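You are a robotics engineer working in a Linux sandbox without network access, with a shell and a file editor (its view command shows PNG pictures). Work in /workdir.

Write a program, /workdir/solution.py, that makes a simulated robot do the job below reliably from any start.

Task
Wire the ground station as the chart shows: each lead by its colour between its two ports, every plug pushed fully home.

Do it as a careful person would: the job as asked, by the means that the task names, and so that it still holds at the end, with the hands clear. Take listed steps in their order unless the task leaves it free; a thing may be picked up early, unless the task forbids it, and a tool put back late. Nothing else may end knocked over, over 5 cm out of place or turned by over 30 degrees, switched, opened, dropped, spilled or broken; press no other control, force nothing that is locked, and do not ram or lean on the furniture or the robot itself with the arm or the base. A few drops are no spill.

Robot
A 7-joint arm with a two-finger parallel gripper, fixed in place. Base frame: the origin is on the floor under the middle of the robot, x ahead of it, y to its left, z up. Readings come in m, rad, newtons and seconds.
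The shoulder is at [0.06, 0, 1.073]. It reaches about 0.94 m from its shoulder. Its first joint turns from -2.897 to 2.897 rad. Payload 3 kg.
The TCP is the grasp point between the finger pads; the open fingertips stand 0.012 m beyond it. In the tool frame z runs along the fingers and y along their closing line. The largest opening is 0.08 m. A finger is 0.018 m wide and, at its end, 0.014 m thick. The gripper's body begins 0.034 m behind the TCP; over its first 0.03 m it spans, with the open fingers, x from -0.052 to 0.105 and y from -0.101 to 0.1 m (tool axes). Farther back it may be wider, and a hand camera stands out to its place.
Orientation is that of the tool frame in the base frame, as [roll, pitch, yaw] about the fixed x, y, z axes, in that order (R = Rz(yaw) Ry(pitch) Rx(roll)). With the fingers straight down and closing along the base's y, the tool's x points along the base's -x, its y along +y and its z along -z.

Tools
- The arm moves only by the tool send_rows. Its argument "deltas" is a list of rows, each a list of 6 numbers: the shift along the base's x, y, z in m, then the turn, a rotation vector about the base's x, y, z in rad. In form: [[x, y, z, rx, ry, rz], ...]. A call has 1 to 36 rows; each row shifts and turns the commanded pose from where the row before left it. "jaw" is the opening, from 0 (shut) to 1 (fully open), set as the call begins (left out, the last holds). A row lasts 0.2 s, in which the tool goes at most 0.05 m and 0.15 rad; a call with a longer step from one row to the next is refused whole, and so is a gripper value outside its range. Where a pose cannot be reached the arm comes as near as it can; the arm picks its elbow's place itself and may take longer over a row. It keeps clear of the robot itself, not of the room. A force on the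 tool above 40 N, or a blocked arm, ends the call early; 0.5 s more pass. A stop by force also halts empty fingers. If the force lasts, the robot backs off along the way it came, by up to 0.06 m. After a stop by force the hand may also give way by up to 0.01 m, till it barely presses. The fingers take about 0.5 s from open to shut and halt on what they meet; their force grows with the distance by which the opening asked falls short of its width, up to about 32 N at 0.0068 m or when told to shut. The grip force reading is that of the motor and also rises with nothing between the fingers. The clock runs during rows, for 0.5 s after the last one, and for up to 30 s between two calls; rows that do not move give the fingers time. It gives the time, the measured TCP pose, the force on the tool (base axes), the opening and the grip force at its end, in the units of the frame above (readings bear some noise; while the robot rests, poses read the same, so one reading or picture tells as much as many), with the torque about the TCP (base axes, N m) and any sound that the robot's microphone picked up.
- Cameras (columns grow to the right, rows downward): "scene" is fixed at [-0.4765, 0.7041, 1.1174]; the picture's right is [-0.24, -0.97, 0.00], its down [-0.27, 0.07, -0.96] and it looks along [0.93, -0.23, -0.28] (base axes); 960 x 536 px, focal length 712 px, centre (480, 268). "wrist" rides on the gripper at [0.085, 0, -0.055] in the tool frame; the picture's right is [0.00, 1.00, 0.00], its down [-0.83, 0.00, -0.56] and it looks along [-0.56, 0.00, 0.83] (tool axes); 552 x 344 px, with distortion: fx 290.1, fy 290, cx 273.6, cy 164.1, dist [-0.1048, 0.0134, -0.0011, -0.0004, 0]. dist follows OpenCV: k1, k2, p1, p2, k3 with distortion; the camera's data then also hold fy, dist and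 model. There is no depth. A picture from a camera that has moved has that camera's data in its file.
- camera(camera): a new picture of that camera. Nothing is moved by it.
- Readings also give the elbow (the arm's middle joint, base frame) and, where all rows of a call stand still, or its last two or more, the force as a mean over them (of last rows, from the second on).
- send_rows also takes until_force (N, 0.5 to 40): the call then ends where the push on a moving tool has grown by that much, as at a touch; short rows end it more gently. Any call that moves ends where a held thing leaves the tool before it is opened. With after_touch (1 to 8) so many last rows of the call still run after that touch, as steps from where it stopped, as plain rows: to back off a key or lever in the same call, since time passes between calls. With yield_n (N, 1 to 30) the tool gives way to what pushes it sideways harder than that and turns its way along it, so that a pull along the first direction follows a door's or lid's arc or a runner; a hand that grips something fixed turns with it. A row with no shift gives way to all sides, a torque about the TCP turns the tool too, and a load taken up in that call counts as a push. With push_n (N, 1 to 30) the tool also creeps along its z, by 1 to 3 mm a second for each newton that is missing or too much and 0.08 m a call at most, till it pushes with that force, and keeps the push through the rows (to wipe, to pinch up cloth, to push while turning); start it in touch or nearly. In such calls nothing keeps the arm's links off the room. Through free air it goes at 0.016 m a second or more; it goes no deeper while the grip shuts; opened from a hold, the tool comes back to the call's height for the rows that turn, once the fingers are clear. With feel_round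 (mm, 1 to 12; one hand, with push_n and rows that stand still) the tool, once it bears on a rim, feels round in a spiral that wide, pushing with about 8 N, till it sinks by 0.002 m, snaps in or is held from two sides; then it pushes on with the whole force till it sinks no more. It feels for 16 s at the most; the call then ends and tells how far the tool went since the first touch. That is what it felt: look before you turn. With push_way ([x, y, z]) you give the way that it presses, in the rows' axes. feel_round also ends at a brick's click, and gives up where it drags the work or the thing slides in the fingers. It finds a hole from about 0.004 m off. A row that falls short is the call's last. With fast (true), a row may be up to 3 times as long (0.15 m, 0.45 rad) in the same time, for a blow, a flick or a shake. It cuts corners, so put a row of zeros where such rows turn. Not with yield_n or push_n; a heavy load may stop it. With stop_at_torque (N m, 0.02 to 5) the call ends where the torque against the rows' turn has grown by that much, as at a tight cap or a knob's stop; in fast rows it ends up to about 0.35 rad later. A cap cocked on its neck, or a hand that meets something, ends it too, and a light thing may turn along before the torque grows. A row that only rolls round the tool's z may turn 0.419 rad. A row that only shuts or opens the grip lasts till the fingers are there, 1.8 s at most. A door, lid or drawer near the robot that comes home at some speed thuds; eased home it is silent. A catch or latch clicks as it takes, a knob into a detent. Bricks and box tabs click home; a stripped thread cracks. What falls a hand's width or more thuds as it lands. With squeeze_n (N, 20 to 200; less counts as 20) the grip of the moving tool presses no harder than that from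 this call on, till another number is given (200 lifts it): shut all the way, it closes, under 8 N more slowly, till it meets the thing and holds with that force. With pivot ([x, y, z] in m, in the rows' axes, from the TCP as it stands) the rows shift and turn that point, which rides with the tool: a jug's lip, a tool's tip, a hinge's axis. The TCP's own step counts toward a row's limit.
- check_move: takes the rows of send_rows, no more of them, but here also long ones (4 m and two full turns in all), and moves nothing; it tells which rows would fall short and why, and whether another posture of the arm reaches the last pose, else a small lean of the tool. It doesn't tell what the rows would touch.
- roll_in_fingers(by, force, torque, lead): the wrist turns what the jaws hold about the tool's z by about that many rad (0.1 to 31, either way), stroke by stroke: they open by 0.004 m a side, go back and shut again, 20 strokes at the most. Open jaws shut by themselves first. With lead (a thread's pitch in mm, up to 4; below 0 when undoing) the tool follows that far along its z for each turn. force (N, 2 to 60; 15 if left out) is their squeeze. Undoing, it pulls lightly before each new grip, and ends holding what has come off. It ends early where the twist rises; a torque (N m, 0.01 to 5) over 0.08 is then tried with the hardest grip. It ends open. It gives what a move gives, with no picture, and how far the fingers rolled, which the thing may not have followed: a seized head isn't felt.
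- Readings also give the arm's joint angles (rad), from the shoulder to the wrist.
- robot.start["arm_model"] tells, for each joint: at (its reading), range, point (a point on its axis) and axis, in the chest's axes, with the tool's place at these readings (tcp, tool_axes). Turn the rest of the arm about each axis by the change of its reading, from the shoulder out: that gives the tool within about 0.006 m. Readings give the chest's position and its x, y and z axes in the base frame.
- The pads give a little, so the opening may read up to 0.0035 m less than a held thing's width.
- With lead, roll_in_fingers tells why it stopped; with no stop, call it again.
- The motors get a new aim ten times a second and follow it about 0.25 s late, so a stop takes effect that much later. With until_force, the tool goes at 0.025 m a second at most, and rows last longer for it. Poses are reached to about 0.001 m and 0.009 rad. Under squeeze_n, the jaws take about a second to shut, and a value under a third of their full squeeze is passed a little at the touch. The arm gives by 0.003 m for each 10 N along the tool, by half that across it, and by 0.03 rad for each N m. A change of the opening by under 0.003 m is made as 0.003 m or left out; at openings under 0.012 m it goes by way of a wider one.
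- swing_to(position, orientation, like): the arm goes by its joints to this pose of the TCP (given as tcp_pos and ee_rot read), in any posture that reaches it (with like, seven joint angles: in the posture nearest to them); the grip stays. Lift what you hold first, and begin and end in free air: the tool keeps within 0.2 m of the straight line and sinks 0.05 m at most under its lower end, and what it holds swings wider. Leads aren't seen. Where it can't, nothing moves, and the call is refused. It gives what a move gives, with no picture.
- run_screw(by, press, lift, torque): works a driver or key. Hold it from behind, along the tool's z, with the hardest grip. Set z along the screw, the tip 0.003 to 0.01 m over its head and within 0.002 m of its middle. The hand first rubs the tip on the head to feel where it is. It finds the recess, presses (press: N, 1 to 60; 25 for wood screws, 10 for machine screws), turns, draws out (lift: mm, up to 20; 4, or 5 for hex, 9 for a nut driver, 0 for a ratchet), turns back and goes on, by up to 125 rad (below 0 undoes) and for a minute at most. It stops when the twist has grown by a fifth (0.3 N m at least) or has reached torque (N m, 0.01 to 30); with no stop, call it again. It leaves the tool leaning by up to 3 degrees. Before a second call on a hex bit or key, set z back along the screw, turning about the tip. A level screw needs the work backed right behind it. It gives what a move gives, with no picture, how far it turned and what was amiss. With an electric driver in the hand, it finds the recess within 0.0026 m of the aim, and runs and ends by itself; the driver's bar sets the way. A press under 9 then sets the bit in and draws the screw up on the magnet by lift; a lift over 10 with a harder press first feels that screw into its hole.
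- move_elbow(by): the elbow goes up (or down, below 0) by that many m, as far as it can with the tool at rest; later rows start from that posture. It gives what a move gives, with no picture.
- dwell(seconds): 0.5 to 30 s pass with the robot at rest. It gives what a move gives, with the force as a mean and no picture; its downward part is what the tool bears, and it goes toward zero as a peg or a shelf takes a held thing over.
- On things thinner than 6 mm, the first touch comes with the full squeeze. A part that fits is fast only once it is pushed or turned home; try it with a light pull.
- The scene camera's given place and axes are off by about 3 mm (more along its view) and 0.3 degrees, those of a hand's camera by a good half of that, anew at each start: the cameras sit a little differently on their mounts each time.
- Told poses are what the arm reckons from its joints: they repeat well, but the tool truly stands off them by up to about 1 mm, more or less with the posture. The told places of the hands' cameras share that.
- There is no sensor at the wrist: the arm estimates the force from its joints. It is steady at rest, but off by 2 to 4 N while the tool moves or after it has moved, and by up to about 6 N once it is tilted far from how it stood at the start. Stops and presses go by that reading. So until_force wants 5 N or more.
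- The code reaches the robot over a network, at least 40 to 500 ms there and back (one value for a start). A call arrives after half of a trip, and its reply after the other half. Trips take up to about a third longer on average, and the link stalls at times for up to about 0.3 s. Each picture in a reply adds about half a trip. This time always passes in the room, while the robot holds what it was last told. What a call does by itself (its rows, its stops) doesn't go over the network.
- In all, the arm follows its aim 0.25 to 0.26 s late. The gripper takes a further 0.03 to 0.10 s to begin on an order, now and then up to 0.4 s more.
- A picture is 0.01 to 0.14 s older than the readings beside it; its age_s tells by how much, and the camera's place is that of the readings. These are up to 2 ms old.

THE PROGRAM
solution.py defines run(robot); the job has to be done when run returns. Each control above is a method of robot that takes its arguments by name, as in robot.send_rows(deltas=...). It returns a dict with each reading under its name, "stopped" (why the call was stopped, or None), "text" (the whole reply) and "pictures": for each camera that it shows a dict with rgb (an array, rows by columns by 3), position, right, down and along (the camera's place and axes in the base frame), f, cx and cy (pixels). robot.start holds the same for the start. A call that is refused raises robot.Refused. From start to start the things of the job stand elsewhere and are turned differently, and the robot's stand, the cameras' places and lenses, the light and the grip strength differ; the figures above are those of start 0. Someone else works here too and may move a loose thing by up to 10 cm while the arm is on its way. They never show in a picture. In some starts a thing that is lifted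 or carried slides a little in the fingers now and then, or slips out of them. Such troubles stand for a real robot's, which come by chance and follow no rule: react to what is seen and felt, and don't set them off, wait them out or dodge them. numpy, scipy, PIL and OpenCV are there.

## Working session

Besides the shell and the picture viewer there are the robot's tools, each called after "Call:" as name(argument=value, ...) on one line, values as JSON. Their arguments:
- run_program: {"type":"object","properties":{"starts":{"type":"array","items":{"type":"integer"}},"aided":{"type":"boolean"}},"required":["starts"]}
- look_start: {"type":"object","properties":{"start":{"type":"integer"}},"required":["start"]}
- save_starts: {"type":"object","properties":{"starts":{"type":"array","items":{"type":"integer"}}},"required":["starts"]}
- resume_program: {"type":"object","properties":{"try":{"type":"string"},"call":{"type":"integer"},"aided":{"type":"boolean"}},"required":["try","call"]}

Start 0 reads:
time_s: 0.0
tcp_pos: [0.3993, 0.0946, 1.0938]
ee_rot: [3.141, 0.0, 3.141]
contact_force: [0.0, 0.0, 0.0]
moment: [0.0, 0.0, 0.0]
gripper_width: 0.0799
grasp_force: 0.1
joint angles: [0.253, -0.635, 0.017, 2.611, 0.01, 1.166, 0.262]
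elbow: [-0.058, -0.029, 1.3762]
chest position: [0.0001, -0.0002, 1.0729]
chest axes: [[1.0, 0.0, 0.0], [0.0, 1.0, 0.0], [0.0, 0.0, 1.0]]
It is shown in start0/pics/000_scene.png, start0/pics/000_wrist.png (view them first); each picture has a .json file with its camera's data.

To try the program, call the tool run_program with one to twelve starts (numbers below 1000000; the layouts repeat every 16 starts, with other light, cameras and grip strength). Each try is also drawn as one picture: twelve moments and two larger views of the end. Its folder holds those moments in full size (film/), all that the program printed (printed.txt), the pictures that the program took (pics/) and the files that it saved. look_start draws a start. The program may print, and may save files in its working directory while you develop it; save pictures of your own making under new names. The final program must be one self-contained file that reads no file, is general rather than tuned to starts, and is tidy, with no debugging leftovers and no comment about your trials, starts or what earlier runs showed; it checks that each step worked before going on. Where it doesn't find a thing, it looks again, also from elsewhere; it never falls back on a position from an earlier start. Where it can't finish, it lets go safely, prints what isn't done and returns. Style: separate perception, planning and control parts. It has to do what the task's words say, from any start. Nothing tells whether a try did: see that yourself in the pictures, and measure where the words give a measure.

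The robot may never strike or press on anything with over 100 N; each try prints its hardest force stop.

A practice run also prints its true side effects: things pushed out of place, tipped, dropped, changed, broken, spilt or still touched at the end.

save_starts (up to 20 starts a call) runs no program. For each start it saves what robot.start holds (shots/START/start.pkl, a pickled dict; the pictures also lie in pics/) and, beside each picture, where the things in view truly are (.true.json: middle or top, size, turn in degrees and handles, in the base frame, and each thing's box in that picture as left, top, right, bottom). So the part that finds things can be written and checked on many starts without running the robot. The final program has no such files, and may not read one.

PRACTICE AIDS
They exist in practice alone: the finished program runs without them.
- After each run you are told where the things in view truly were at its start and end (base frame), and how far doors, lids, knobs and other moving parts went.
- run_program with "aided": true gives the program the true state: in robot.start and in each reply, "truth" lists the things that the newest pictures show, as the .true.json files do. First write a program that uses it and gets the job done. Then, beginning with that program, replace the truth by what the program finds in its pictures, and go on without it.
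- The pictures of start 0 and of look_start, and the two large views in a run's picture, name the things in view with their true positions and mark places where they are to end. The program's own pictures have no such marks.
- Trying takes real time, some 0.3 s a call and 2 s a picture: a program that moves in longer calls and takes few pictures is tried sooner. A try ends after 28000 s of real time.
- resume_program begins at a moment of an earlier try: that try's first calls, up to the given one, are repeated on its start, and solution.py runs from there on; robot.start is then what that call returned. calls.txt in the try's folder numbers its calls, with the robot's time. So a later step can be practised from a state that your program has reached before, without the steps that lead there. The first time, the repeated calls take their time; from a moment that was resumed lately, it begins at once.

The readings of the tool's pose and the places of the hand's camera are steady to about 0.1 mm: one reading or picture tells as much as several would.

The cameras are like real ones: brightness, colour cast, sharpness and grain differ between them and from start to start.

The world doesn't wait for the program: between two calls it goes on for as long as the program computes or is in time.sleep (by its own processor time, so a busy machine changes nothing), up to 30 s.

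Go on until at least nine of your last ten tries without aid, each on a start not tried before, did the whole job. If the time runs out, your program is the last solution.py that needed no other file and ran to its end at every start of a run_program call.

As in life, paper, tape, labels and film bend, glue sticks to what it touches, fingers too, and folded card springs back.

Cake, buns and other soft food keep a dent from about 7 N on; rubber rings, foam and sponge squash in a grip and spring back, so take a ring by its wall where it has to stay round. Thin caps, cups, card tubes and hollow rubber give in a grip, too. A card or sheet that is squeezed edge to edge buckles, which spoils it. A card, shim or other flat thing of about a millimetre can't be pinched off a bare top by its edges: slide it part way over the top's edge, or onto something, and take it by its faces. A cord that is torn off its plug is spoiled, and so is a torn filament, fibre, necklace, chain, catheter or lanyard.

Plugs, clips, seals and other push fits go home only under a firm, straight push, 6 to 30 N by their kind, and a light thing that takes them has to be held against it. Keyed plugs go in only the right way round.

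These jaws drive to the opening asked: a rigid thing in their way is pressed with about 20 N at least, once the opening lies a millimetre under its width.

```bash
cd /workdir; ls -laR . | head -50; cat start0/pics/*.json; nproc; free -g; python3 -c "import cv2, numpy, scipy; print(cv2.__version__, numpy.__version__, scipy.__version__)"
```

```text
.:
total 16
drwxr-xr-x  4 agent agent 4096 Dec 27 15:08 .
drwxr-xr-x 22 root  root  4096 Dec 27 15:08 ..
drwxr-xr-x  2 agent agent 4096 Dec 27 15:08 pics
drwxr-xr-x  3 agent agent 4096 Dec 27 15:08 start0

./pics:
total 8
drwxr-xr-x 2 agent agent 4096 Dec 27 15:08 .
drwxr-xr-x 4 agent agent 4096 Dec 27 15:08 ..

./start0:
total 12
drwxr-xr-x 3 agent agent 4096 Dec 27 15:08 .
drwxr-xr-x 4 agent agent 4096 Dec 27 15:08 ..
drwxr-xr-x 2 agent agent 4096 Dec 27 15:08 pics

./start0/pics:
total 1024
drwxr-xr-x 2 agent agent   4096 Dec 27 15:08 .
drwxr-xr-x 3 agent agent   4096 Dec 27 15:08 ..
-rw-r--r-- 1 agent agent    200 Jan  1  1970 000_scene.json
-rw-r--r-- 1 agent agent 747646 Jan  1  1970 000_scene.png
-rw-r--r-- 1 agent agent    271 Jan  1  1970 000_wrist.json
-rw-r--r-- 1 agent agent 278819 Jan  1  1970 000_wrist.png
{"position": [-0.4765, 0.7041, 1.1174], "right": [-0.2378, -0.9713, 0.0], "down": [-0.2742, 0.0671, -0.9593], "along": [0.9318, -0.2281, -0.2823], "f": 712.4, "cx": 480.0, "cy": 268.0, "age_s": 0.101}{"position": [0.3143, 0.095, 1.1491], "right": [0.0006, 1.0, -0.001], "down": [0.8275, 0.0, 0.5616], "along": [0.5616, -0.0011, -0.8275], "f": 290.1, "cx": 273.6, "cy": 164.1, "fy": 290.0, "dist": [-0.1048, 0.0134, -0.0011, -0.0004, 0], "model": "radial", "age_s": 0.038}2
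               total        used        free      shared  buff/cache   available
Mem:               3           0           3           0           0           3
Swap:              0           0           0
4.12.0 2.3.5 1.16.1
```

View /workdir/start0/pics/000_scene.png

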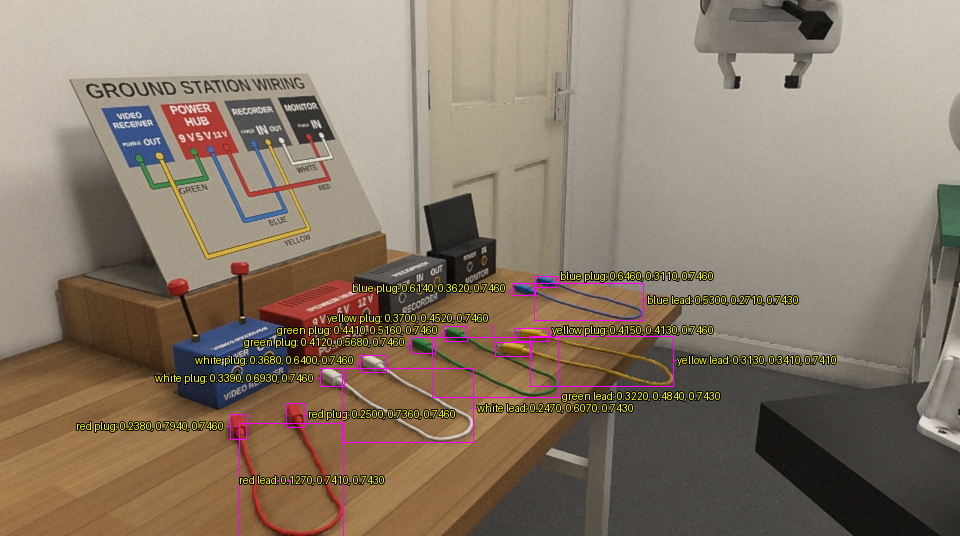

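View /workdir/start0/pics/000_wrist.png

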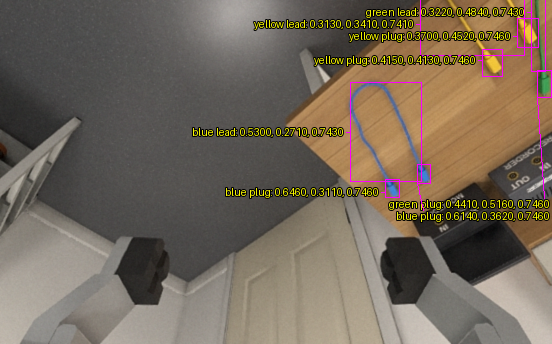

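Call:
save_starts(starts=[0,1,2,3,4,5,6,7,8,9,10,11,12,13,14,15])

```text
shots/0: start.pkl, pics/000_scene.true.json, pics/000_wrist.true.json
shots/1: start.pkl, pics/000_scene.true.json, pics/000_wrist.true.json
shots/2: start.pkl, pics/000_scene.true.json, pics/000_wrist.true.json
shots/3: start.pkl, pics/000_scene.true.json, pics/000_wrist.true.json
shots/4: start.pkl, pics/000_scene.true.json, pics/000_wrist.true.json
shots/5: start.pkl, pics/000_scene.true.json, pics/000_wrist.true.json
shots/6: start.pkl, pics/000_scene.true.json, pics/000_wrist.true.json
shots/7: start.pkl, pics/000_scene.true.json, pics/000_wrist.true.json
shots/8: start.pkl, pics/000_scene.true.json, pics/000_wrist.true.json
shots/9: start.pkl, pics/000_scene.true.json, pics/000_wrist.true.json
shots/10: start.pkl, pics/000_scene.true.json, pics/000_wrist.true.json
shots/11: start.pkl, pics/000_scene.true.json, pics/000_wrist.true.json
shots/12: start.pkl, pics/000_scene.true.json, pics/000_wrist.true.json
shots/13: start.pkl, pics/000_scene.true.json, pics/000_wrist.true.json
shots/14: start.pkl, pics/000_scene.true.json, pics/000_wrist.true.json
shots/15: start.pkl, pics/000_scene.true.json, pics/000_wrist.true.json
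```

Call:
look_start(start=1)

```text
time_s: 0.0
tcp_pos: [0.4288, 0.2268, 1.093]
ee_rot: [3.141, -0.001, 3.142]
contact_force: [0.0, 0.0, 0.0]
moment: [0.0, 0.0, 0.0]
gripper_width: 0.0799
grasp_force: 0.1
joint angles: [0.539, -0.365, 0.01, 2.398, 0.005, 1.107, 0.548]
elbow: [0.0289, -0.0169, 1.398]
chest position: [-0.0, 0.0001, 1.073]
chest axes: [[1.0, 0.0, 0.0], [0.0, 1.0, 0.0], [0.0, 0.0, 1.0]]
pictures: runs/002_start1/pics/000_scene.png, runs/002_start1/pics/000_wrist.png
```

```bash
cd /workdir; ls -R shots/0 runs; cat shots/0/pics/000_scene.true.json; echo; python3 -c "
import pickle
d=pickle.load(open('shots/0/start.pkl','rb'))
for k,v in d.items():
    if k=='pictures':
        for c,p in v.items(): print(c,{a:(b if a!='rgb' else b.shape) for a,b in p.items()})
    else: print(k,v)
"
python3 -c "
from PIL import Image
for g in range(4):
    M=Image.new('RGB',(1920,1072))
    for i in range(4):
        M.paste(Image.open(f'shots/{g*4+i}/pics/000_scene.png'),((i%2)*960,(i//2)*536))
    M.save(f'/tmp/m{g}.png')
"
```

```text
runs:
002_start1

runs/002_start1:
pics

runs/002_start1/pics:
000_scene.json
000_scene.png
000_wrist.json
000_wrist.png

shots/0:
pics
start.pkl

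shots/0/pics:
000_scene.json
000_scene.png
000_scene.true.json
000_wrist.json
000_wrist.png
000_wrist.true.json
{"time_s": 0.0, "things": [{"name": "red lead", "centre": [0.127, 0.741, 0.743], "corners": [[0.057, 0.701, 0.742], [0.229, 0.731, 0.746], [0.216, 0.79, 0.746], [0.05, 0.743, 0.742]], "top_z": 0.747, "box": [239, 423, 343, 536]}, {"name": "red plug", "centre": [0.238, 0.794, 0.746], "size": [0.013, 0.013, 0.048], "yaw": -78.0, "tilt": 90, "foot_top_z": [0.74, 0.753], "box": [230, 414, 246, 439]}, {"name": "red plug", "centre": [0.25, 0.736, 0.746], "size": [0.013, 0.013, 0.048], "yaw": -78.0, "tilt": 90, "foot_top_z": [0.74, 0.753], "box": [286, 403, 304, 427]}, {"name": "white lead", "centre": [0.247, 0.607, 0.743], "corners": [[0.193, 0.551, 0.742], [0.347, 0.629, 0.746], [0.318, 0.681, 0.746], [0.167, 0.588, 0.742]], "top_z": 0.747, "box": [342, 368, 473, 442]}, {"name": "white plug", "centre": [0.339, 0.693, 0.746], "size": [0.013, 0.013, 0.052], "yaw": -61.0, "tilt": 90, "foot_top_z": [0.74, 0.753], "box": [320, 368, 344, 386]}, {"name": "white plug", "centre": [0.368, 0.64, 0.746], "size": [0.013, 0.013, 0.052], "yaw": -61.0, "tilt": 90, "foot_top_z": [0.74, 0.753], "box": [360, 355, 386, 372]}, {"name": "green lead", "centre": [0.322, 0.484, 0.743], "corners": [[0.269, 0.427, 0.742], [0.422, 0.505, 0.746], [0.393, 0.558, 0.746], [0.242, 0.464, 0.742]], "top_z": 0.747, "box": [432, 337, 558, 397]}, {"name": "green plug", "centre": [0.412, 0.568, 0.746], "size": [0.013, 0.013, 0.048], "yaw": -61.0, "tilt": 90, "foot_top_z": [0.74, 0.753], "box": [411, 337, 435, 353]}, {"name": "green plug", "centre": [0.441, 0.516, 0.746], "size": [0.013, 0.013, 0.048], "yaw": -61.0, "tilt": 90, "foot_top_z": [0.74, 0.753], "box": [444, 326, 467, 341]}, {"name": "yellow lead",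 "centre": [0.313, 0.341, 0.741], "corners": [[0.246, 0.296, 0.735], [0.285, 0.273, 0.736], [0.4, 0.395, 0.746], [0.355, 0.434, 0.746]], "top_z": 0.747, "box": [530, 336, 673, 386]}, {"name": "yellow plug", "centre": [0.37, 0.452, 0.746], "size": [0.013, 0.013, 0.052], "yaw": -41.0, "tilt": 90, "foot_top_z": [0.74, 0.753], "box": [495, 342, 531, 356]}, {"name": "yellow plug", "centre": [0.415, 0.413, 0.746], "size": [0.013, 0.013, 0.052], "yaw": -41.0, "tilt": 90, "foot_top_z": [0.74, 0.753], "box": [514, 328, 548, 341]}, {"name": "blue lead", "centre": [0.53, 0.271, 0.743], "corners": [[0.476, 0.212, 0.742], [0.628, 0.299, 0.746], [0.595, 0.35, 0.746], [0.453, 0.246, 0.742]], "top_z": 0.747, "box": [534, 283, 643, 320]}, {"name": "blue plug", "centre": [0.614, 0.362, 0.746], "size": [0.013, 0.013, 0.048], "yaw": -57.0, "tilt": 90, "foot_top_z": [0.74, 0.753], "box": [512, 283, 535, 295]}, {"name": "blue plug", "centre": [0.646, 0.311, 0.746], "size": [0.013, 0.013, 0.048], "yaw": -57.0, "tilt": 90, "foot_top_z": [0.74, 0.753], "box": [535, 276, 556, 287]}]}
stopped None
text time_s: 0.0
tcp_pos: [0.3993, 0.0946, 1.0938]
ee_rot: [3.141, 0.0, 3.141]
contact_force: [0.0, 0.0, 0.0]
moment: [0.0, 0.0, 0.0]
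gripper_width: 0.0799
grasp_force: 0.1
joint angles: [0.253, -0.635, 0.017, 2.611, 0.01, 1.166, 0.262]
elbow: [-0.058, -0.029, 1.3762]
chest position: [0.0001, -0.0002, 1.0729]
chest axes: [[1.0, 0.0, 0.0], [0.0, 1.0, 0.0], [0.0, 0.0, 1.0]]
time_s 0.0
tcp_pos [0.3993, 0.0946, 1.0938]
ee_rot [3.141, 0.0, 3.141]
contact_force [0.0, 0.0, 0.0]
moment [0.0, 0.0, 0.0]
gripper_width 0.0799
grasp_force 0.1
joint angles [0.253, -0.635, 0.017, 2.611, 0.01, 1.166, 0.262]
elbow [-0.058, -0.029, 1.3762]
chest position [0.0001, -0.0002, 1.0729]
chest axes [[1.0, 0.0, 0.0], [0.0, 1.0, 0.0], [0.0, 0.0, 1.0]]
scene {'position': array([-0.4765,  0.7041,  1.1174]), 'right': array([-0.2378, -0.9713,  0.    ]), 'down': array([-0.2742,  0.0671, -0.9593]), 'along': array([ 0.9318, -0.2281, -0.2823]), 'f': 712.4, 'cx': 480.0, 'cy': 268.0, 'age_s': 0.101, 'rgb': (536, 960, 3)}
wrist {'position': array([0.3143, 0.095 , 1.1491]), 'right': array([ 6.e-04,  1.e+00, -1.e-03]), 'down': array([0.8275, 0.    , 0.5616]), 'along': array([ 0.5616, -0.0011, -0.8275]), 'f': 290.1, 'cx': 273.6, 'cy': 164.1, 'fy': 290.0, 'dist': array([-0.1048,  0.0134, -0.0011, -0.0004,  0.    ]), 'model': 'radial', 'age_s': 0.038, 'rgb': (344, 552, 3)}
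arm_model {'at': [0.25255, -0.63478, 0.0171, 2.61084, 0.011, 1.16588, 0.26215], 'range': [[-2.86234, 2.86234], [-1.72788, 1.72788], [-2.86234, 2.86234], [0.10472, 3.03687], [-2.86234, 2.86234], [-0.57596, 3.12414], [-3.64774, 2.07694]], 'point': [[0.06, 0.0, 0.0], [0.06, 0.0, 0.0], [-0.1215, -0.0468, 0.2544], [-0.0575, -0.0289, 0.3034], [0.3145, 0.0718, 0.2278], [0.3145, 0.0718, 0.2278], [0.3995, 0.0946, 0.1208]], 'axis': [[0.0, 0.0, 1.0], [-0.2498, 0.9683, 0.0], [-0.5743, -0.1481, 0.8052], [-0.263, 0.9647, -0.0101], [0.8877, 0.2379, -0.3942], [-0.2589, 0.9659, 0.0], [-0.0003, -0.0001, -1.0]], 'slides': [False, False, False, False, False, False, False], 'tcp': [0.3995, 0.0946, 0.0208], 'tool_axes': [[-1.0, 0.0003, 0.0003], [0.0003, 1.0, -0.0001], [-0.0003, -0.0001, -1.0]]}
```

View /tmp/m0.png

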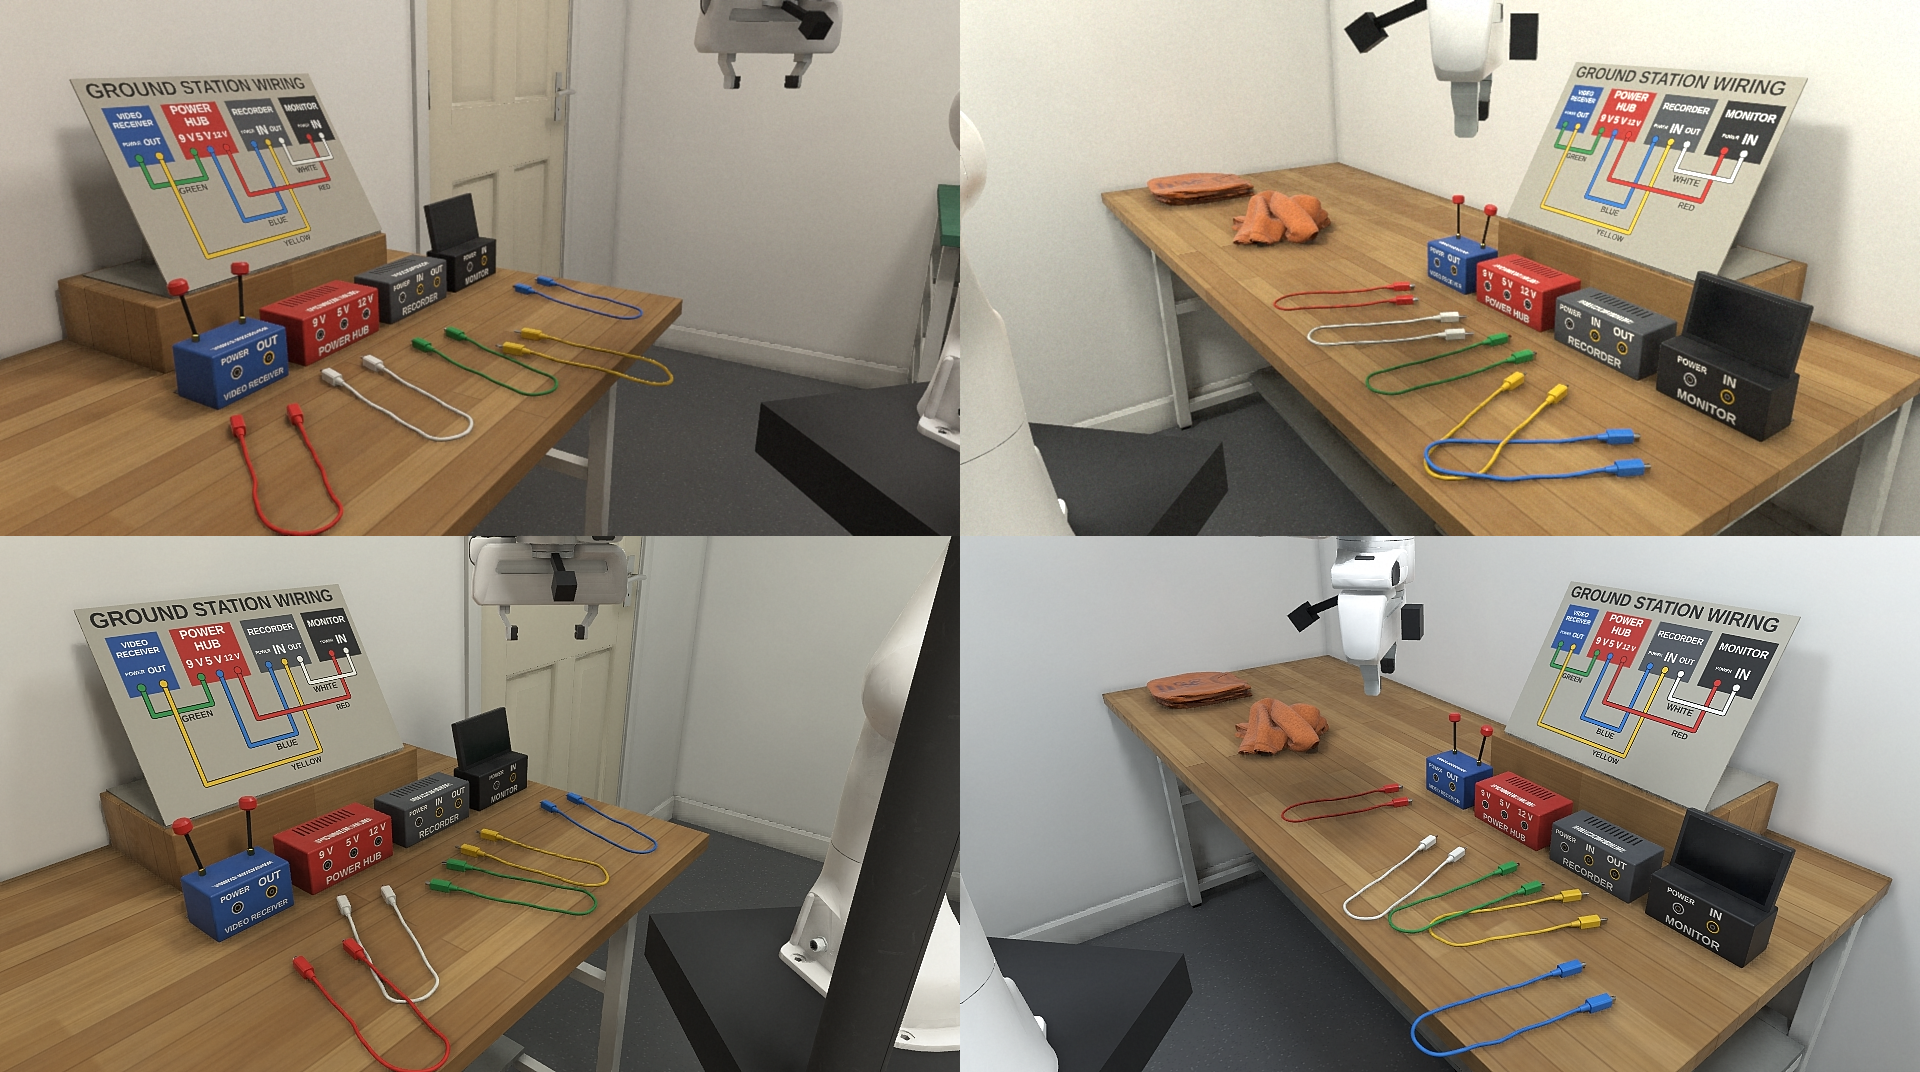

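View /tmp/m1.png

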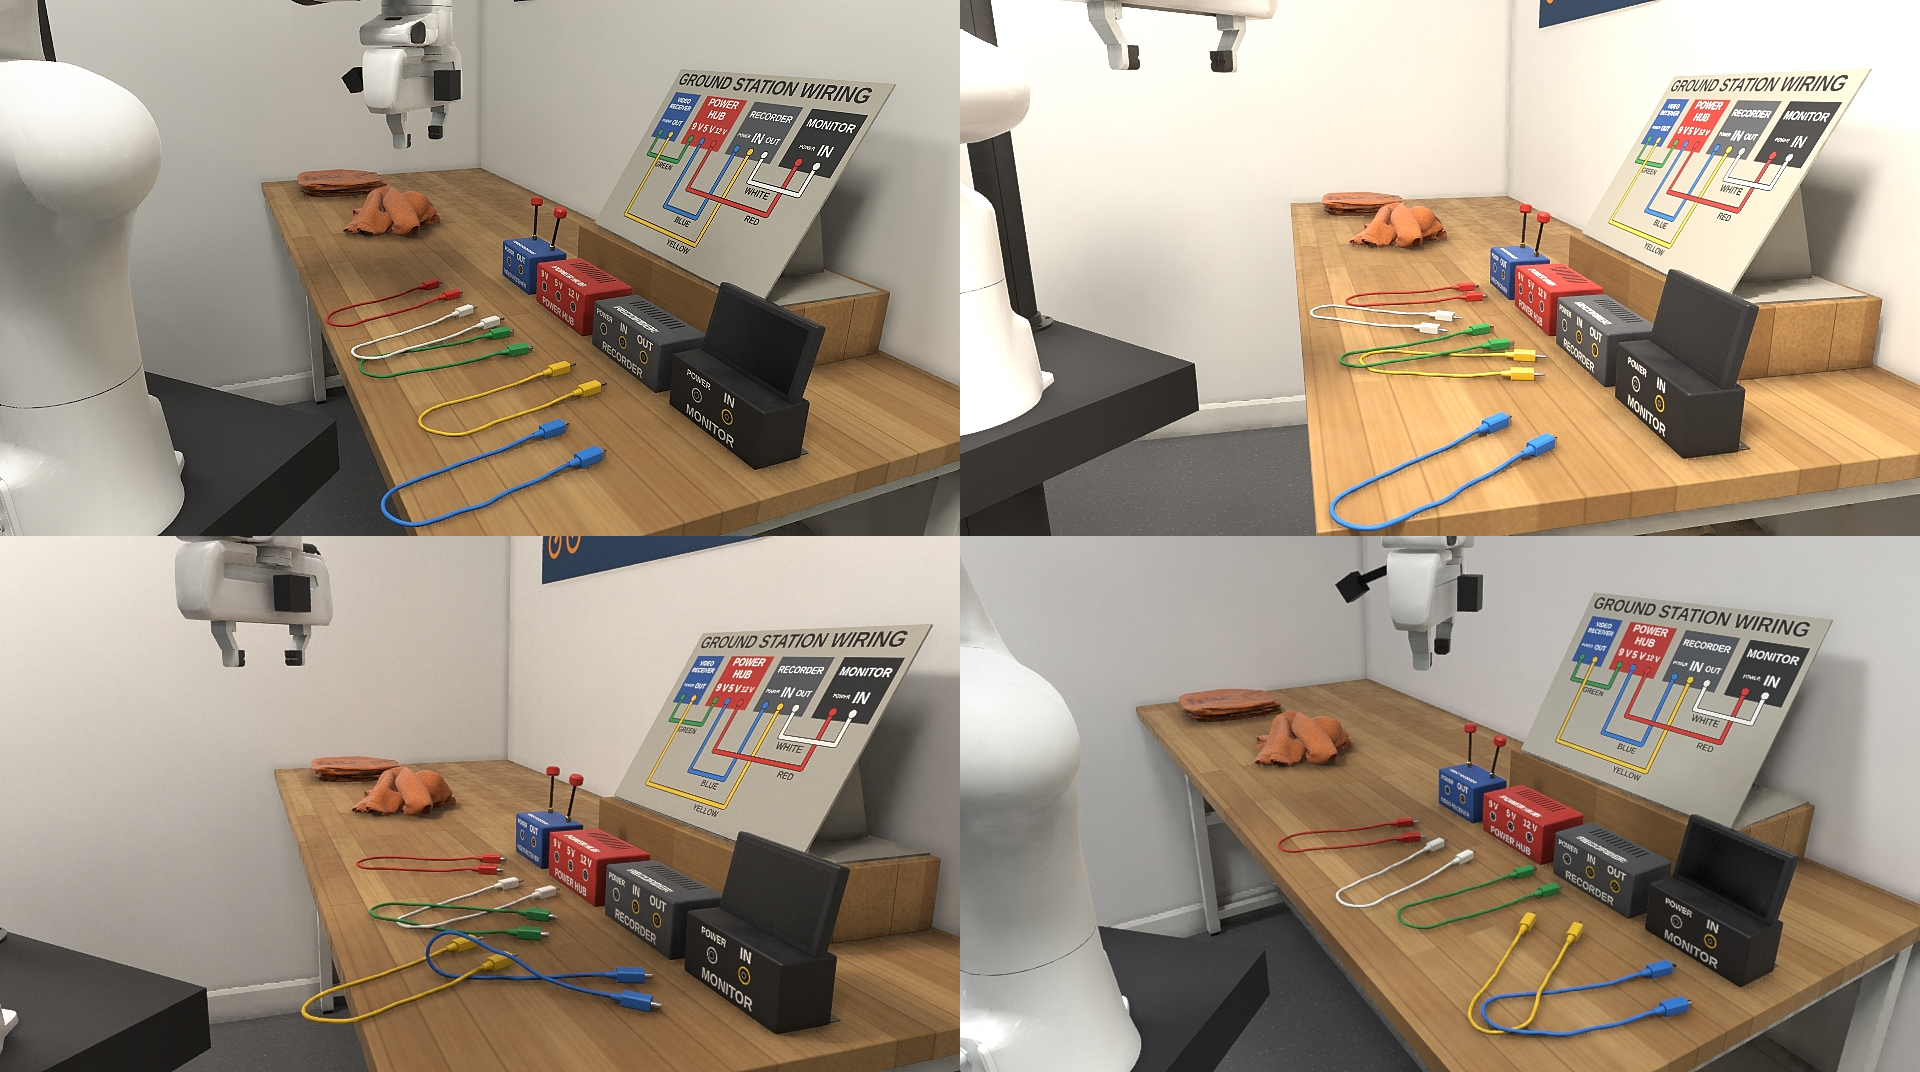

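View /tmp/m2.png

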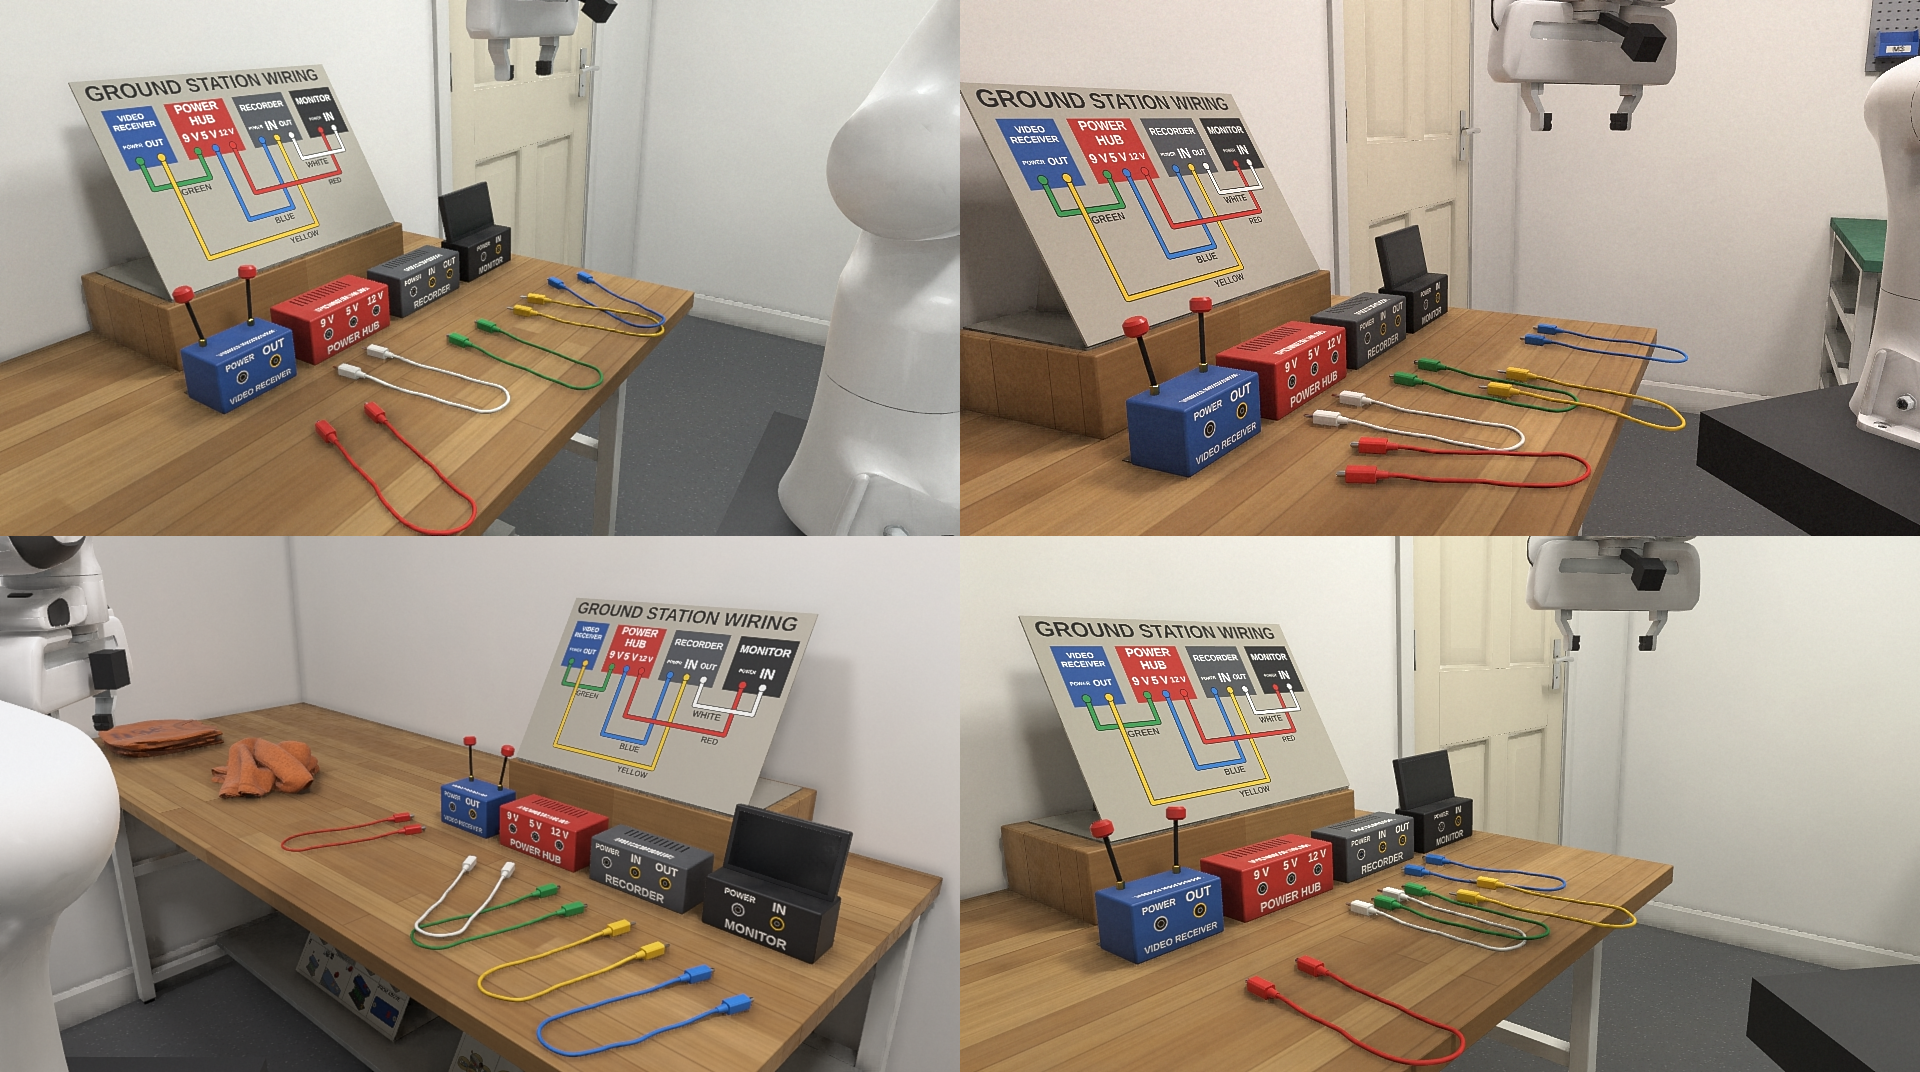

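View /tmp/m3.png

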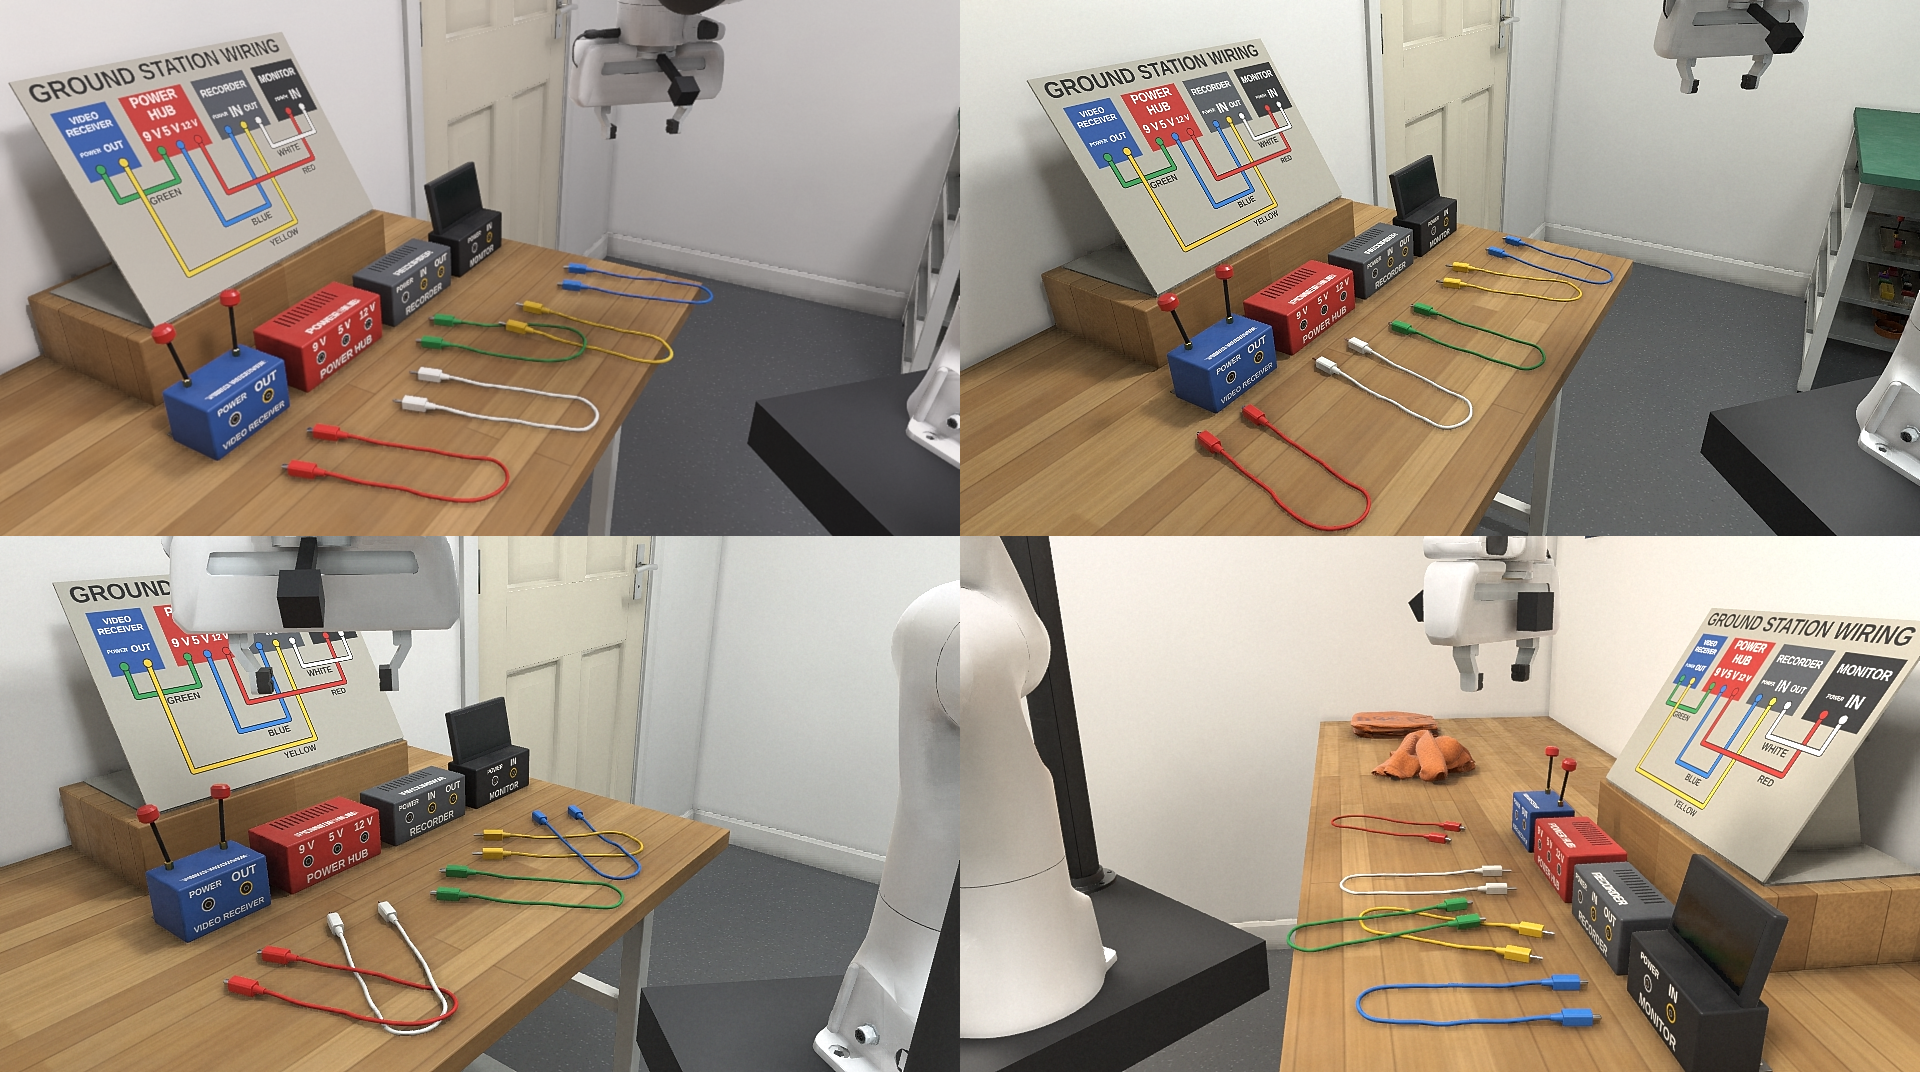

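```bash
cd /workdir; python3 -c "
import pickle,json,numpy as np
for s in range(16):
    d=pickle.load(open(f'shots/{s}/start.pkl','rb'))
    t=json.load(open(f'shots/{s}/pics/000_scene.true.json'))['things']
    print(s,d['tcp_pos'],d['ee_rot'],d['chest position'],d['pictures']['scene']['position'],d['pictures']['scene']['f'],d['pictures']['wrist']['f'])
    print('   ',' '.join(f\"{x['name'][:1]}({x['centre'][0]:.3f},{x['centre'][1]:.3f},{x['centre'][2]:.3f},{x.get('yaw'):.0f},{x.get('tilt')})\" for x in t if 'plug' in x['name']), set(x['name'] for x in t if 'plug' not in x['name'] and 'lead' not in x['name']))
"
```

```text
0 [0.3993, 0.0946, 1.0938] [3.141, 0.0, 3.141] [0.0001, -0.0002, 1.0729] [-0.4765  0.7041  1.1174] 712.4 290.1
    r(0.238,0.794,0.746,-78,90) r(0.250,0.736,0.746,-78,90) w(0.339,0.693,0.746,-61,90) w(0.368,0.640,0.746,-61,90) g(0.412,0.568,0.746,-61,90) g(0.441,0.516,0.746,-61,90) y(0.370,0.452,0.746,-41,90) y(0.415,0.413,0.746,-41,90) b(0.614,0.362,0.746,-57,90) b(0.646,0.311,0.746,-57,90) set()
1 [0.4288, 0.2268, 1.093] [3.141, -0.001, 3.142] [-0.0, 0.0001, 1.073] [ 0.4997 -0.3717  1.1698] 695.1 290.1
    r(0.259,0.681,0.746,-73,90) r(0.276,0.623,0.746,-73,90) w(0.359,0.568,0.746,-73,90) w(0.376,0.511,0.746,-73,90) g(0.435,0.503,0.746,-52,90) g(0.471,0.455,0.746,-52,90) y(0.466,0.390,0.746,-31,90) y(0.519,0.366,0.746,-29,90) b(0.584,0.285,0.746,-78,90) b(0.589,0.230,0.746,-74,90) set()
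2 [0.3573, 0.3284, 1.0685] [3.141, 0.0, 3.141] [-0.0003, -0.0002, 1.0729] [-0.5411  0.506   1.2216] 670.7 290.1
    r(0.085,0.640,0.746,-56,90) r(0.115,0.587,0.747,-56,89) w(0.213,0.608,0.746,-72,90) w(0.233,0.551,0.746,-72,90) g(0.249,0.479,0.746,-25,90) g(0.303,0.454,0.746,-25,90) y(0.347,0.433,0.746,-35,90) y(0.396,0.398,0.746,-35,90) b(0.495,0.284,0.746,-61,90) b(0.524,0.231,0.746,-61,90) set()
3 [0.3845, 0.4068, 1.0488] [-3.141, 0.0, -3.142] [-0.0, 0.0001, 1.0732] [ 0.5515 -0.3559  1.2647] 634.0 290.1
    r(0.333,0.696,0.746,-64,90) r(0.359,0.643,0.746,-64,90) w(0.428,0.511,0.746,-28,90) w(0.477,0.480,0.746,-31,90) g(0.555,0.448,0.746,-51,90) g(0.590,0.402,0.746,-56,90) y(0.646,0.390,0.746,-71,90) y(0.666,0.333,0.746,-70,90) b(0.633,0.239,0.746,-62,90) b(0.662,0.187,0.746,-62,90) set()
4 [0.1415, 0.4659, 1.0248] [3.141, 0.0, 3.141] [-0.0001, 0.0, 1.073] [ 0.5704 -0.3279  1.1409] 679.3 290.1
    r(0.063,0.636,0.746,-29,90) r(0.116,0.607,0.746,-29,90) w(0.165,0.555,0.746,-24,90) w(0.219,0.529,0.746,-30,90) g(0.245,0.497,0.746,-41,90) g(0.287,0.456,0.746,-45,90) y(0.356,0.427,0.746,-36,90) y(0.404,0.392,0.746,-36,90) b(0.389,0.287,0.746,-35,90) b(0.438,0.253,0.746,-35,90) set()
5 [0.3658, 0.0748, 1.0991] [3.14, 0.0, -3.14] [-0.0, 0.0, 1.073] [ 0.8573 -0.3069  1.0724] 694.5 290.1
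    r(0.279,0.686,0.746,-47,90) r(0.319,0.641,0.746,-47,90) w(0.336,0.531,0.746,-79,90) w(0.348,0.472,0.746,-79,90) g(0.406,0.506,0.746,-31,90) g(0.457,0.466,0.747,-37,88) y(0.505,0.450,0.746,-65,90) y(0.528,0.395,0.746,-60,90) b(0.559,0.266,0.746,-16,90) b(0.617,0.249,0.746,-16,90) set()
6 [0.1196, 0.3683, 1.0585] [-3.141, 0.0, 3.14] [-0.0001, -0.0001, 1.073] [ 0.7006 -0.2559  1.0601] 736.3 290.1
    r(0.214,0.743,0.746,-70,90) r(0.234,0.687,0.746,-70,90) w(0.291,0.640,0.746,-28,90) w(0.352,0.628,0.746,-25,90) g(0.375,0.542,0.747,-79,88) g(0.389,0.481,0.746,-72,90) y(0.338,0.421,0.746,-22,90) y(0.393,0.396,0.747,-19,89) b(0.523,0.424,0.746,-84,90) b(0.543,0.372,0.746,2,90) set()
7 [0.3348, 0.3509, 1.0776] [3.14, -0.002, 3.14] [-0.0001, 0.0, 1.0729] [ 0.5231 -0.418   1.2168] 701.1 290.1
    r(0.224,0.604,0.746,-64,90) r(0.250,0.550,0.746,-64,90) w(0.295,0.533,0.746,-31,90) w(0.346,0.503,0.746,-31,90) g(0.437,0.474,0.746,-49,90) g(0.476,0.429,0.746,-49,90) y(0.459,0.343,0.746,-12,90) y(0.517,0.333,0.746,-14,90) b(0.613,0.277,0.746,-57,90) b(0.624,0.213,0.746,-57,90) set()
8 [0.4929, -0.1167, 1.111] [-3.14, 0.0, -3.138] [-0.0002, 0.0001, 1.0729] [0.0772 0.5967 1.1592] 661.2 290.1
    r(0.556,0.188,0.746,-109,90) r(0.537,0.131,0.746,-109,90) w(0.631,0.079,0.746,-84,90) w(0.637,0.019,0.746,-84,90) g(0.564,-0.069,0.746,-96,90) g(0.558,-0.129,0.746,-96,90) y(0.543,-0.203,0.746,-83,90) y(0.549,-0.255,0.746,-77,90) b(0.553,-0.332,0.746,-114,90) b(0.523,-0.383,0.746,-117,90) set()
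9 [0.2132, 0.3515, 1.0595] [3.141, 0.0, 3.142] [0.0001, 0.0002, 1.0732] [-0.4385  0.7759  1.0612] 736.3 290.1
    r(0.157,0.606,0.746,-25,90) r(0.209,0.578,0.746,-29,90) w(0.293,0.606,0.746,-39,90) w(0.337,0.565,0.746,-45,90) g(0.372,0.486,0.746,-51,90) g(0.410,0.440,0.746,-51,90) y(0.297,0.397,0.747,-48,89) y(0.336,0.352,0.746,-49,90) b(0.453,0.259,0.746,-48,90) b(0.494,0.214,0.746,-48,90) set()
10 [-0.0582, 0.4062, 1.006] [-3.142, 0.0, 3.141] [0.0001, -0.0001, 1.073] [ 0.3626 -0.3432  1.1929] 733.6 290.1
    r(0.223,0.825,0.746,-67,90) r(0.247,0.770,0.746,-67,90) w(0.343,0.639,0.746,-17,90) w(0.399,0.617,0.746,-18,90) g(0.448,0.550,0.746,-58,90) g(0.477,0.497,0.746,-63,90) y(0.530,0.450,0.746,-60,90) y(0.560,0.398,0.746,-60,90) b(0.597,0.349,0.746,-66,90) b(0.621,0.294,0.746,-66,90) set()
11 [0.3913, 0.2868, 1.0663] [3.14, 0.0, 3.14] [-0.0001, 0.0001, 1.0729] [-0.4274  0.6263  1.0567] 709.7 290.1
    r(0.208,0.689,0.746,-49,90) r(0.247,0.644,0.746,-49,90) w(0.402,0.585,0.746,-45,90) w(0.445,0.543,0.746,-45,90) g(0.415,0.554,0.746,-45,90) g(0.457,0.511,0.746,-46,90) y(0.422,0.450,0.746,-38,90) y(0.469,0.413,0.746,-38,90) b(0.538,0.501,0.746,-38,90) b(0.585,0.464,0.746,-38,90) set()
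12 [0.4267, 0.2586, 1.004] [-3.142, 0.002, 3.142] [-0.0002, 0.0001, 1.0729] [-0.4208  0.709   1.2536] 720.1 290.1
    r(0.178,0.734,0.746,-28,90) r(0.231,0.706,0.746,-28,90) w(0.257,0.605,0.746,-29,90) w(0.310,0.577,0.746,-29,90) g(0.381,0.557,0.746,-28,90) g(0.434,0.528,0.746,-28,90) y(0.391,0.438,0.746,-41,90) y(0.436,0.399,0.746,-41,90) b(0.485,0.318,0.746,-31,90) b(0.537,0.287,0.746,-31,90) set()
13 [0.3988, 0.0981, 1.0809] [3.141, 0.0, 3.142] [0.0001, 0.0001, 1.073] [-0.337   0.6991  1.2487] 648.7 290.1
    r(0.271,0.791,0.746,-56,90) r(0.305,0.741,0.746,-56,90) w(0.382,0.647,0.746,-55,90) w(0.417,0.598,0.746,-55,90) g(0.444,0.529,0.746,-47,90) g(0.485,0.485,0.746,-47,90) y(0.555,0.420,0.746,-32,90) y(0.606,0.388,0.746,-32,90) b(0.643,0.306,0.746,-52,90) b(0.680,0.259,0.746,-52,90) set()
14 [0.139, 0.4914, 1.0603] [-3.141, 0.0, 3.142] [-0.0, -0.0, 1.073] [-0.419   0.4263  1.1739] 736.3 290.1
    r(0.198,0.600,0.746,-26,90) r(0.249,0.577,0.747,-23,89) w(0.308,0.522,0.746,-72,90) w(0.327,0.465,0.746,-67,90) g(0.361,0.392,0.746,-14,90) g(0.419,0.377,0.746,-14,90) y(0.466,0.329,0.746,-6,90) y(0.526,0.321,0.746,-7,90) b(0.579,0.244,0.747,-76,88) b(0.595,0.186,0.746,-76,90) set()
15 [0.3611, 0.3809, 1.0413] [3.142, 0.0, -3.141] [0.0001, -0.0001, 1.0729] [ 0.7554 -0.2427  1.1283] 705.4 290.1
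    r(0.107,0.652,0.746,-76,90) r(0.122,0.594,0.746,-76,90) w(0.264,0.534,0.746,-51,90) w(0.302,0.487,0.746,-51,90) g(0.286,0.414,0.747,-34,89) g(0.327,0.381,0.749,-36,90) y(0.397,0.414,0.746,-74,90) y(0.413,0.356,0.746,-74,90) b(0.479,0.335,0.746,-53,90) b(0.515,0.287,0.746,-53,90) {'wiring chart'}
```

```bash
mkdir -p /workdir/dev; cd /workdir; cat > dev/geo.py <<'E'
import numpy as np, pickle, json, cv2
def ray(p,u,v):
    x=(u-p['cx'])/p['f']; y=(v-p['cy'])/p.get('fy',p['f'])
    if 'dist' in p:
        q=cv2.undistortPoints(np.array([[[x,y]]],float),np.eye(3),np.array(p['dist'],float))[0,0]; x,y=q
    d=np.array(p['right'])*x+np.array(p['down'])*y+np.array(p['along']); return d/np.linalg.norm(d)
def hit(p,u,v,z):
    d=ray(p,u,v); o=np.array(p['position']); return o+d*(z-o[2])/d[2]
E
python3 -c "
import sys; sys.path.insert(0,'dev')
from geo import *
p=pickle.load(open('shots/0/start.pkl','rb'))['pictures']['scene']
for uv in [(218,409),(289,381),(304,367),(379,337),(388,324),(446,299),(459,292),(496,277),(682,298),(177,392)]: print(uv,hit(p,*uv,0.74))
from PIL import Image
im=Image.open('shots/9/pics/000_scene.png').crop((130,200,530,500)).resize((1600,1200),Image.LANCZOS); im.save('/tmp/a.png')
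"; cat shots/15/pics/000_scene.true.json | python3 -c "
import json,sys
for t in json.load(sys.stdin)['things']:
    if 'chart' in t['name']: print(t)"; for s in 1 2 3 4 8 10 14 15; do python3 -c "
import json
print([t['name'] for t in json.load(open('shots/$s/pics/000_wrist.true.json'))['things']])"; done
```

```text
(218, 409) [0.29480655 0.81791657 0.74      ]
(289, 381) [0.35051753 0.74141447 0.74      ]
(304, 367) [0.38837737 0.72333863 0.74      ]
(379, 337) [0.46792728 0.61971553 0.74      ]
(388, 324) [0.51625504 0.6013478  0.74      ]
(446, 299) [0.6080492  0.49583145 0.74      ]
(459, 292) [0.63856912 0.46753941 0.74      ]
(496, 277) [0.70663747 0.38483448 0.74      ]
(682, 298) [0.52089386 0.11854018 0.74      ]
(177, 392) [0.3510995  0.86932804 0.74      ]
{'name': 'wiring chart', 'centre': [0.53, 0.713, 0.963], 'size': [0.42, 0.193, 0.265], 'yaw': -43.0, 'tilt': 0, 'foot_top_z': [0.83, 1.095], 'box': [646, 72, 960, 351]}
['red lead', 'red plug', 'red plug', 'white lead', 'white plug', 'white plug', 'green lead', 'green plug', 'green plug', 'yellow lead', 'yellow plug', 'yellow plug', 'blue lead', 'blue plug', 'blue plug']
['red lead', 'red plug', 'red plug', 'white lead', 'white plug', 'white plug', 'green lead', 'green plug', 'green plug', 'yellow lead', 'yellow plug', 'yellow plug', 'blue lead', 'blue plug', 'blue plug']
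['red lead', 'red plug', 'red plug', 'white lead', 'white plug', 'white plug', 'green lead', 'green plug', 'green plug', 'yellow lead', 'yellow plug', 'yellow plug', 'blue lead', 'blue plug', 'blue plug']
['red lead', 'red plug', 'red plug', 'white lead', 'white plug', 'white plug', 'green lead', 'green plug', 'green plug', 'yellow lead', 'yellow plug', 'yellow plug', 'blue lead', 'blue plug', 'blue plug']
['red lead', 'red plug', 'red plug', 'white lead', 'white plug', 'white plug', 'green lead', 'green plug', 'green plug', 'yellow lead', 'yellow plug', 'yellow plug', 'blue lead', 'blue plug', 'blue plug']
['red lead', 'red plug', 'red plug', 'white lead', 'white plug', 'white plug', 'green lead', 'green plug', 'green plug', 'yellow lead', 'yellow plug', 'yellow plug', 'blue lead', 'blue plug', 'blue plug']
['red lead', 'red plug', 'red plug', 'white lead', 'white plug', 'white plug', 'green lead', 'green plug', 'green plug', 'yellow lead', 'yellow plug', 'yellow plug', 'blue lead', 'blue plug', 'blue plug']
['red lead', 'red plug', 'red plug', 'white lead', 'white plug', 'white plug', 'green lead', 'green plug', 'green plug', 'yellow lead', 'yellow plug', 'yellow plug', 'blue lead', 'blue plug', 'blue plug', 'wiring chart']
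```

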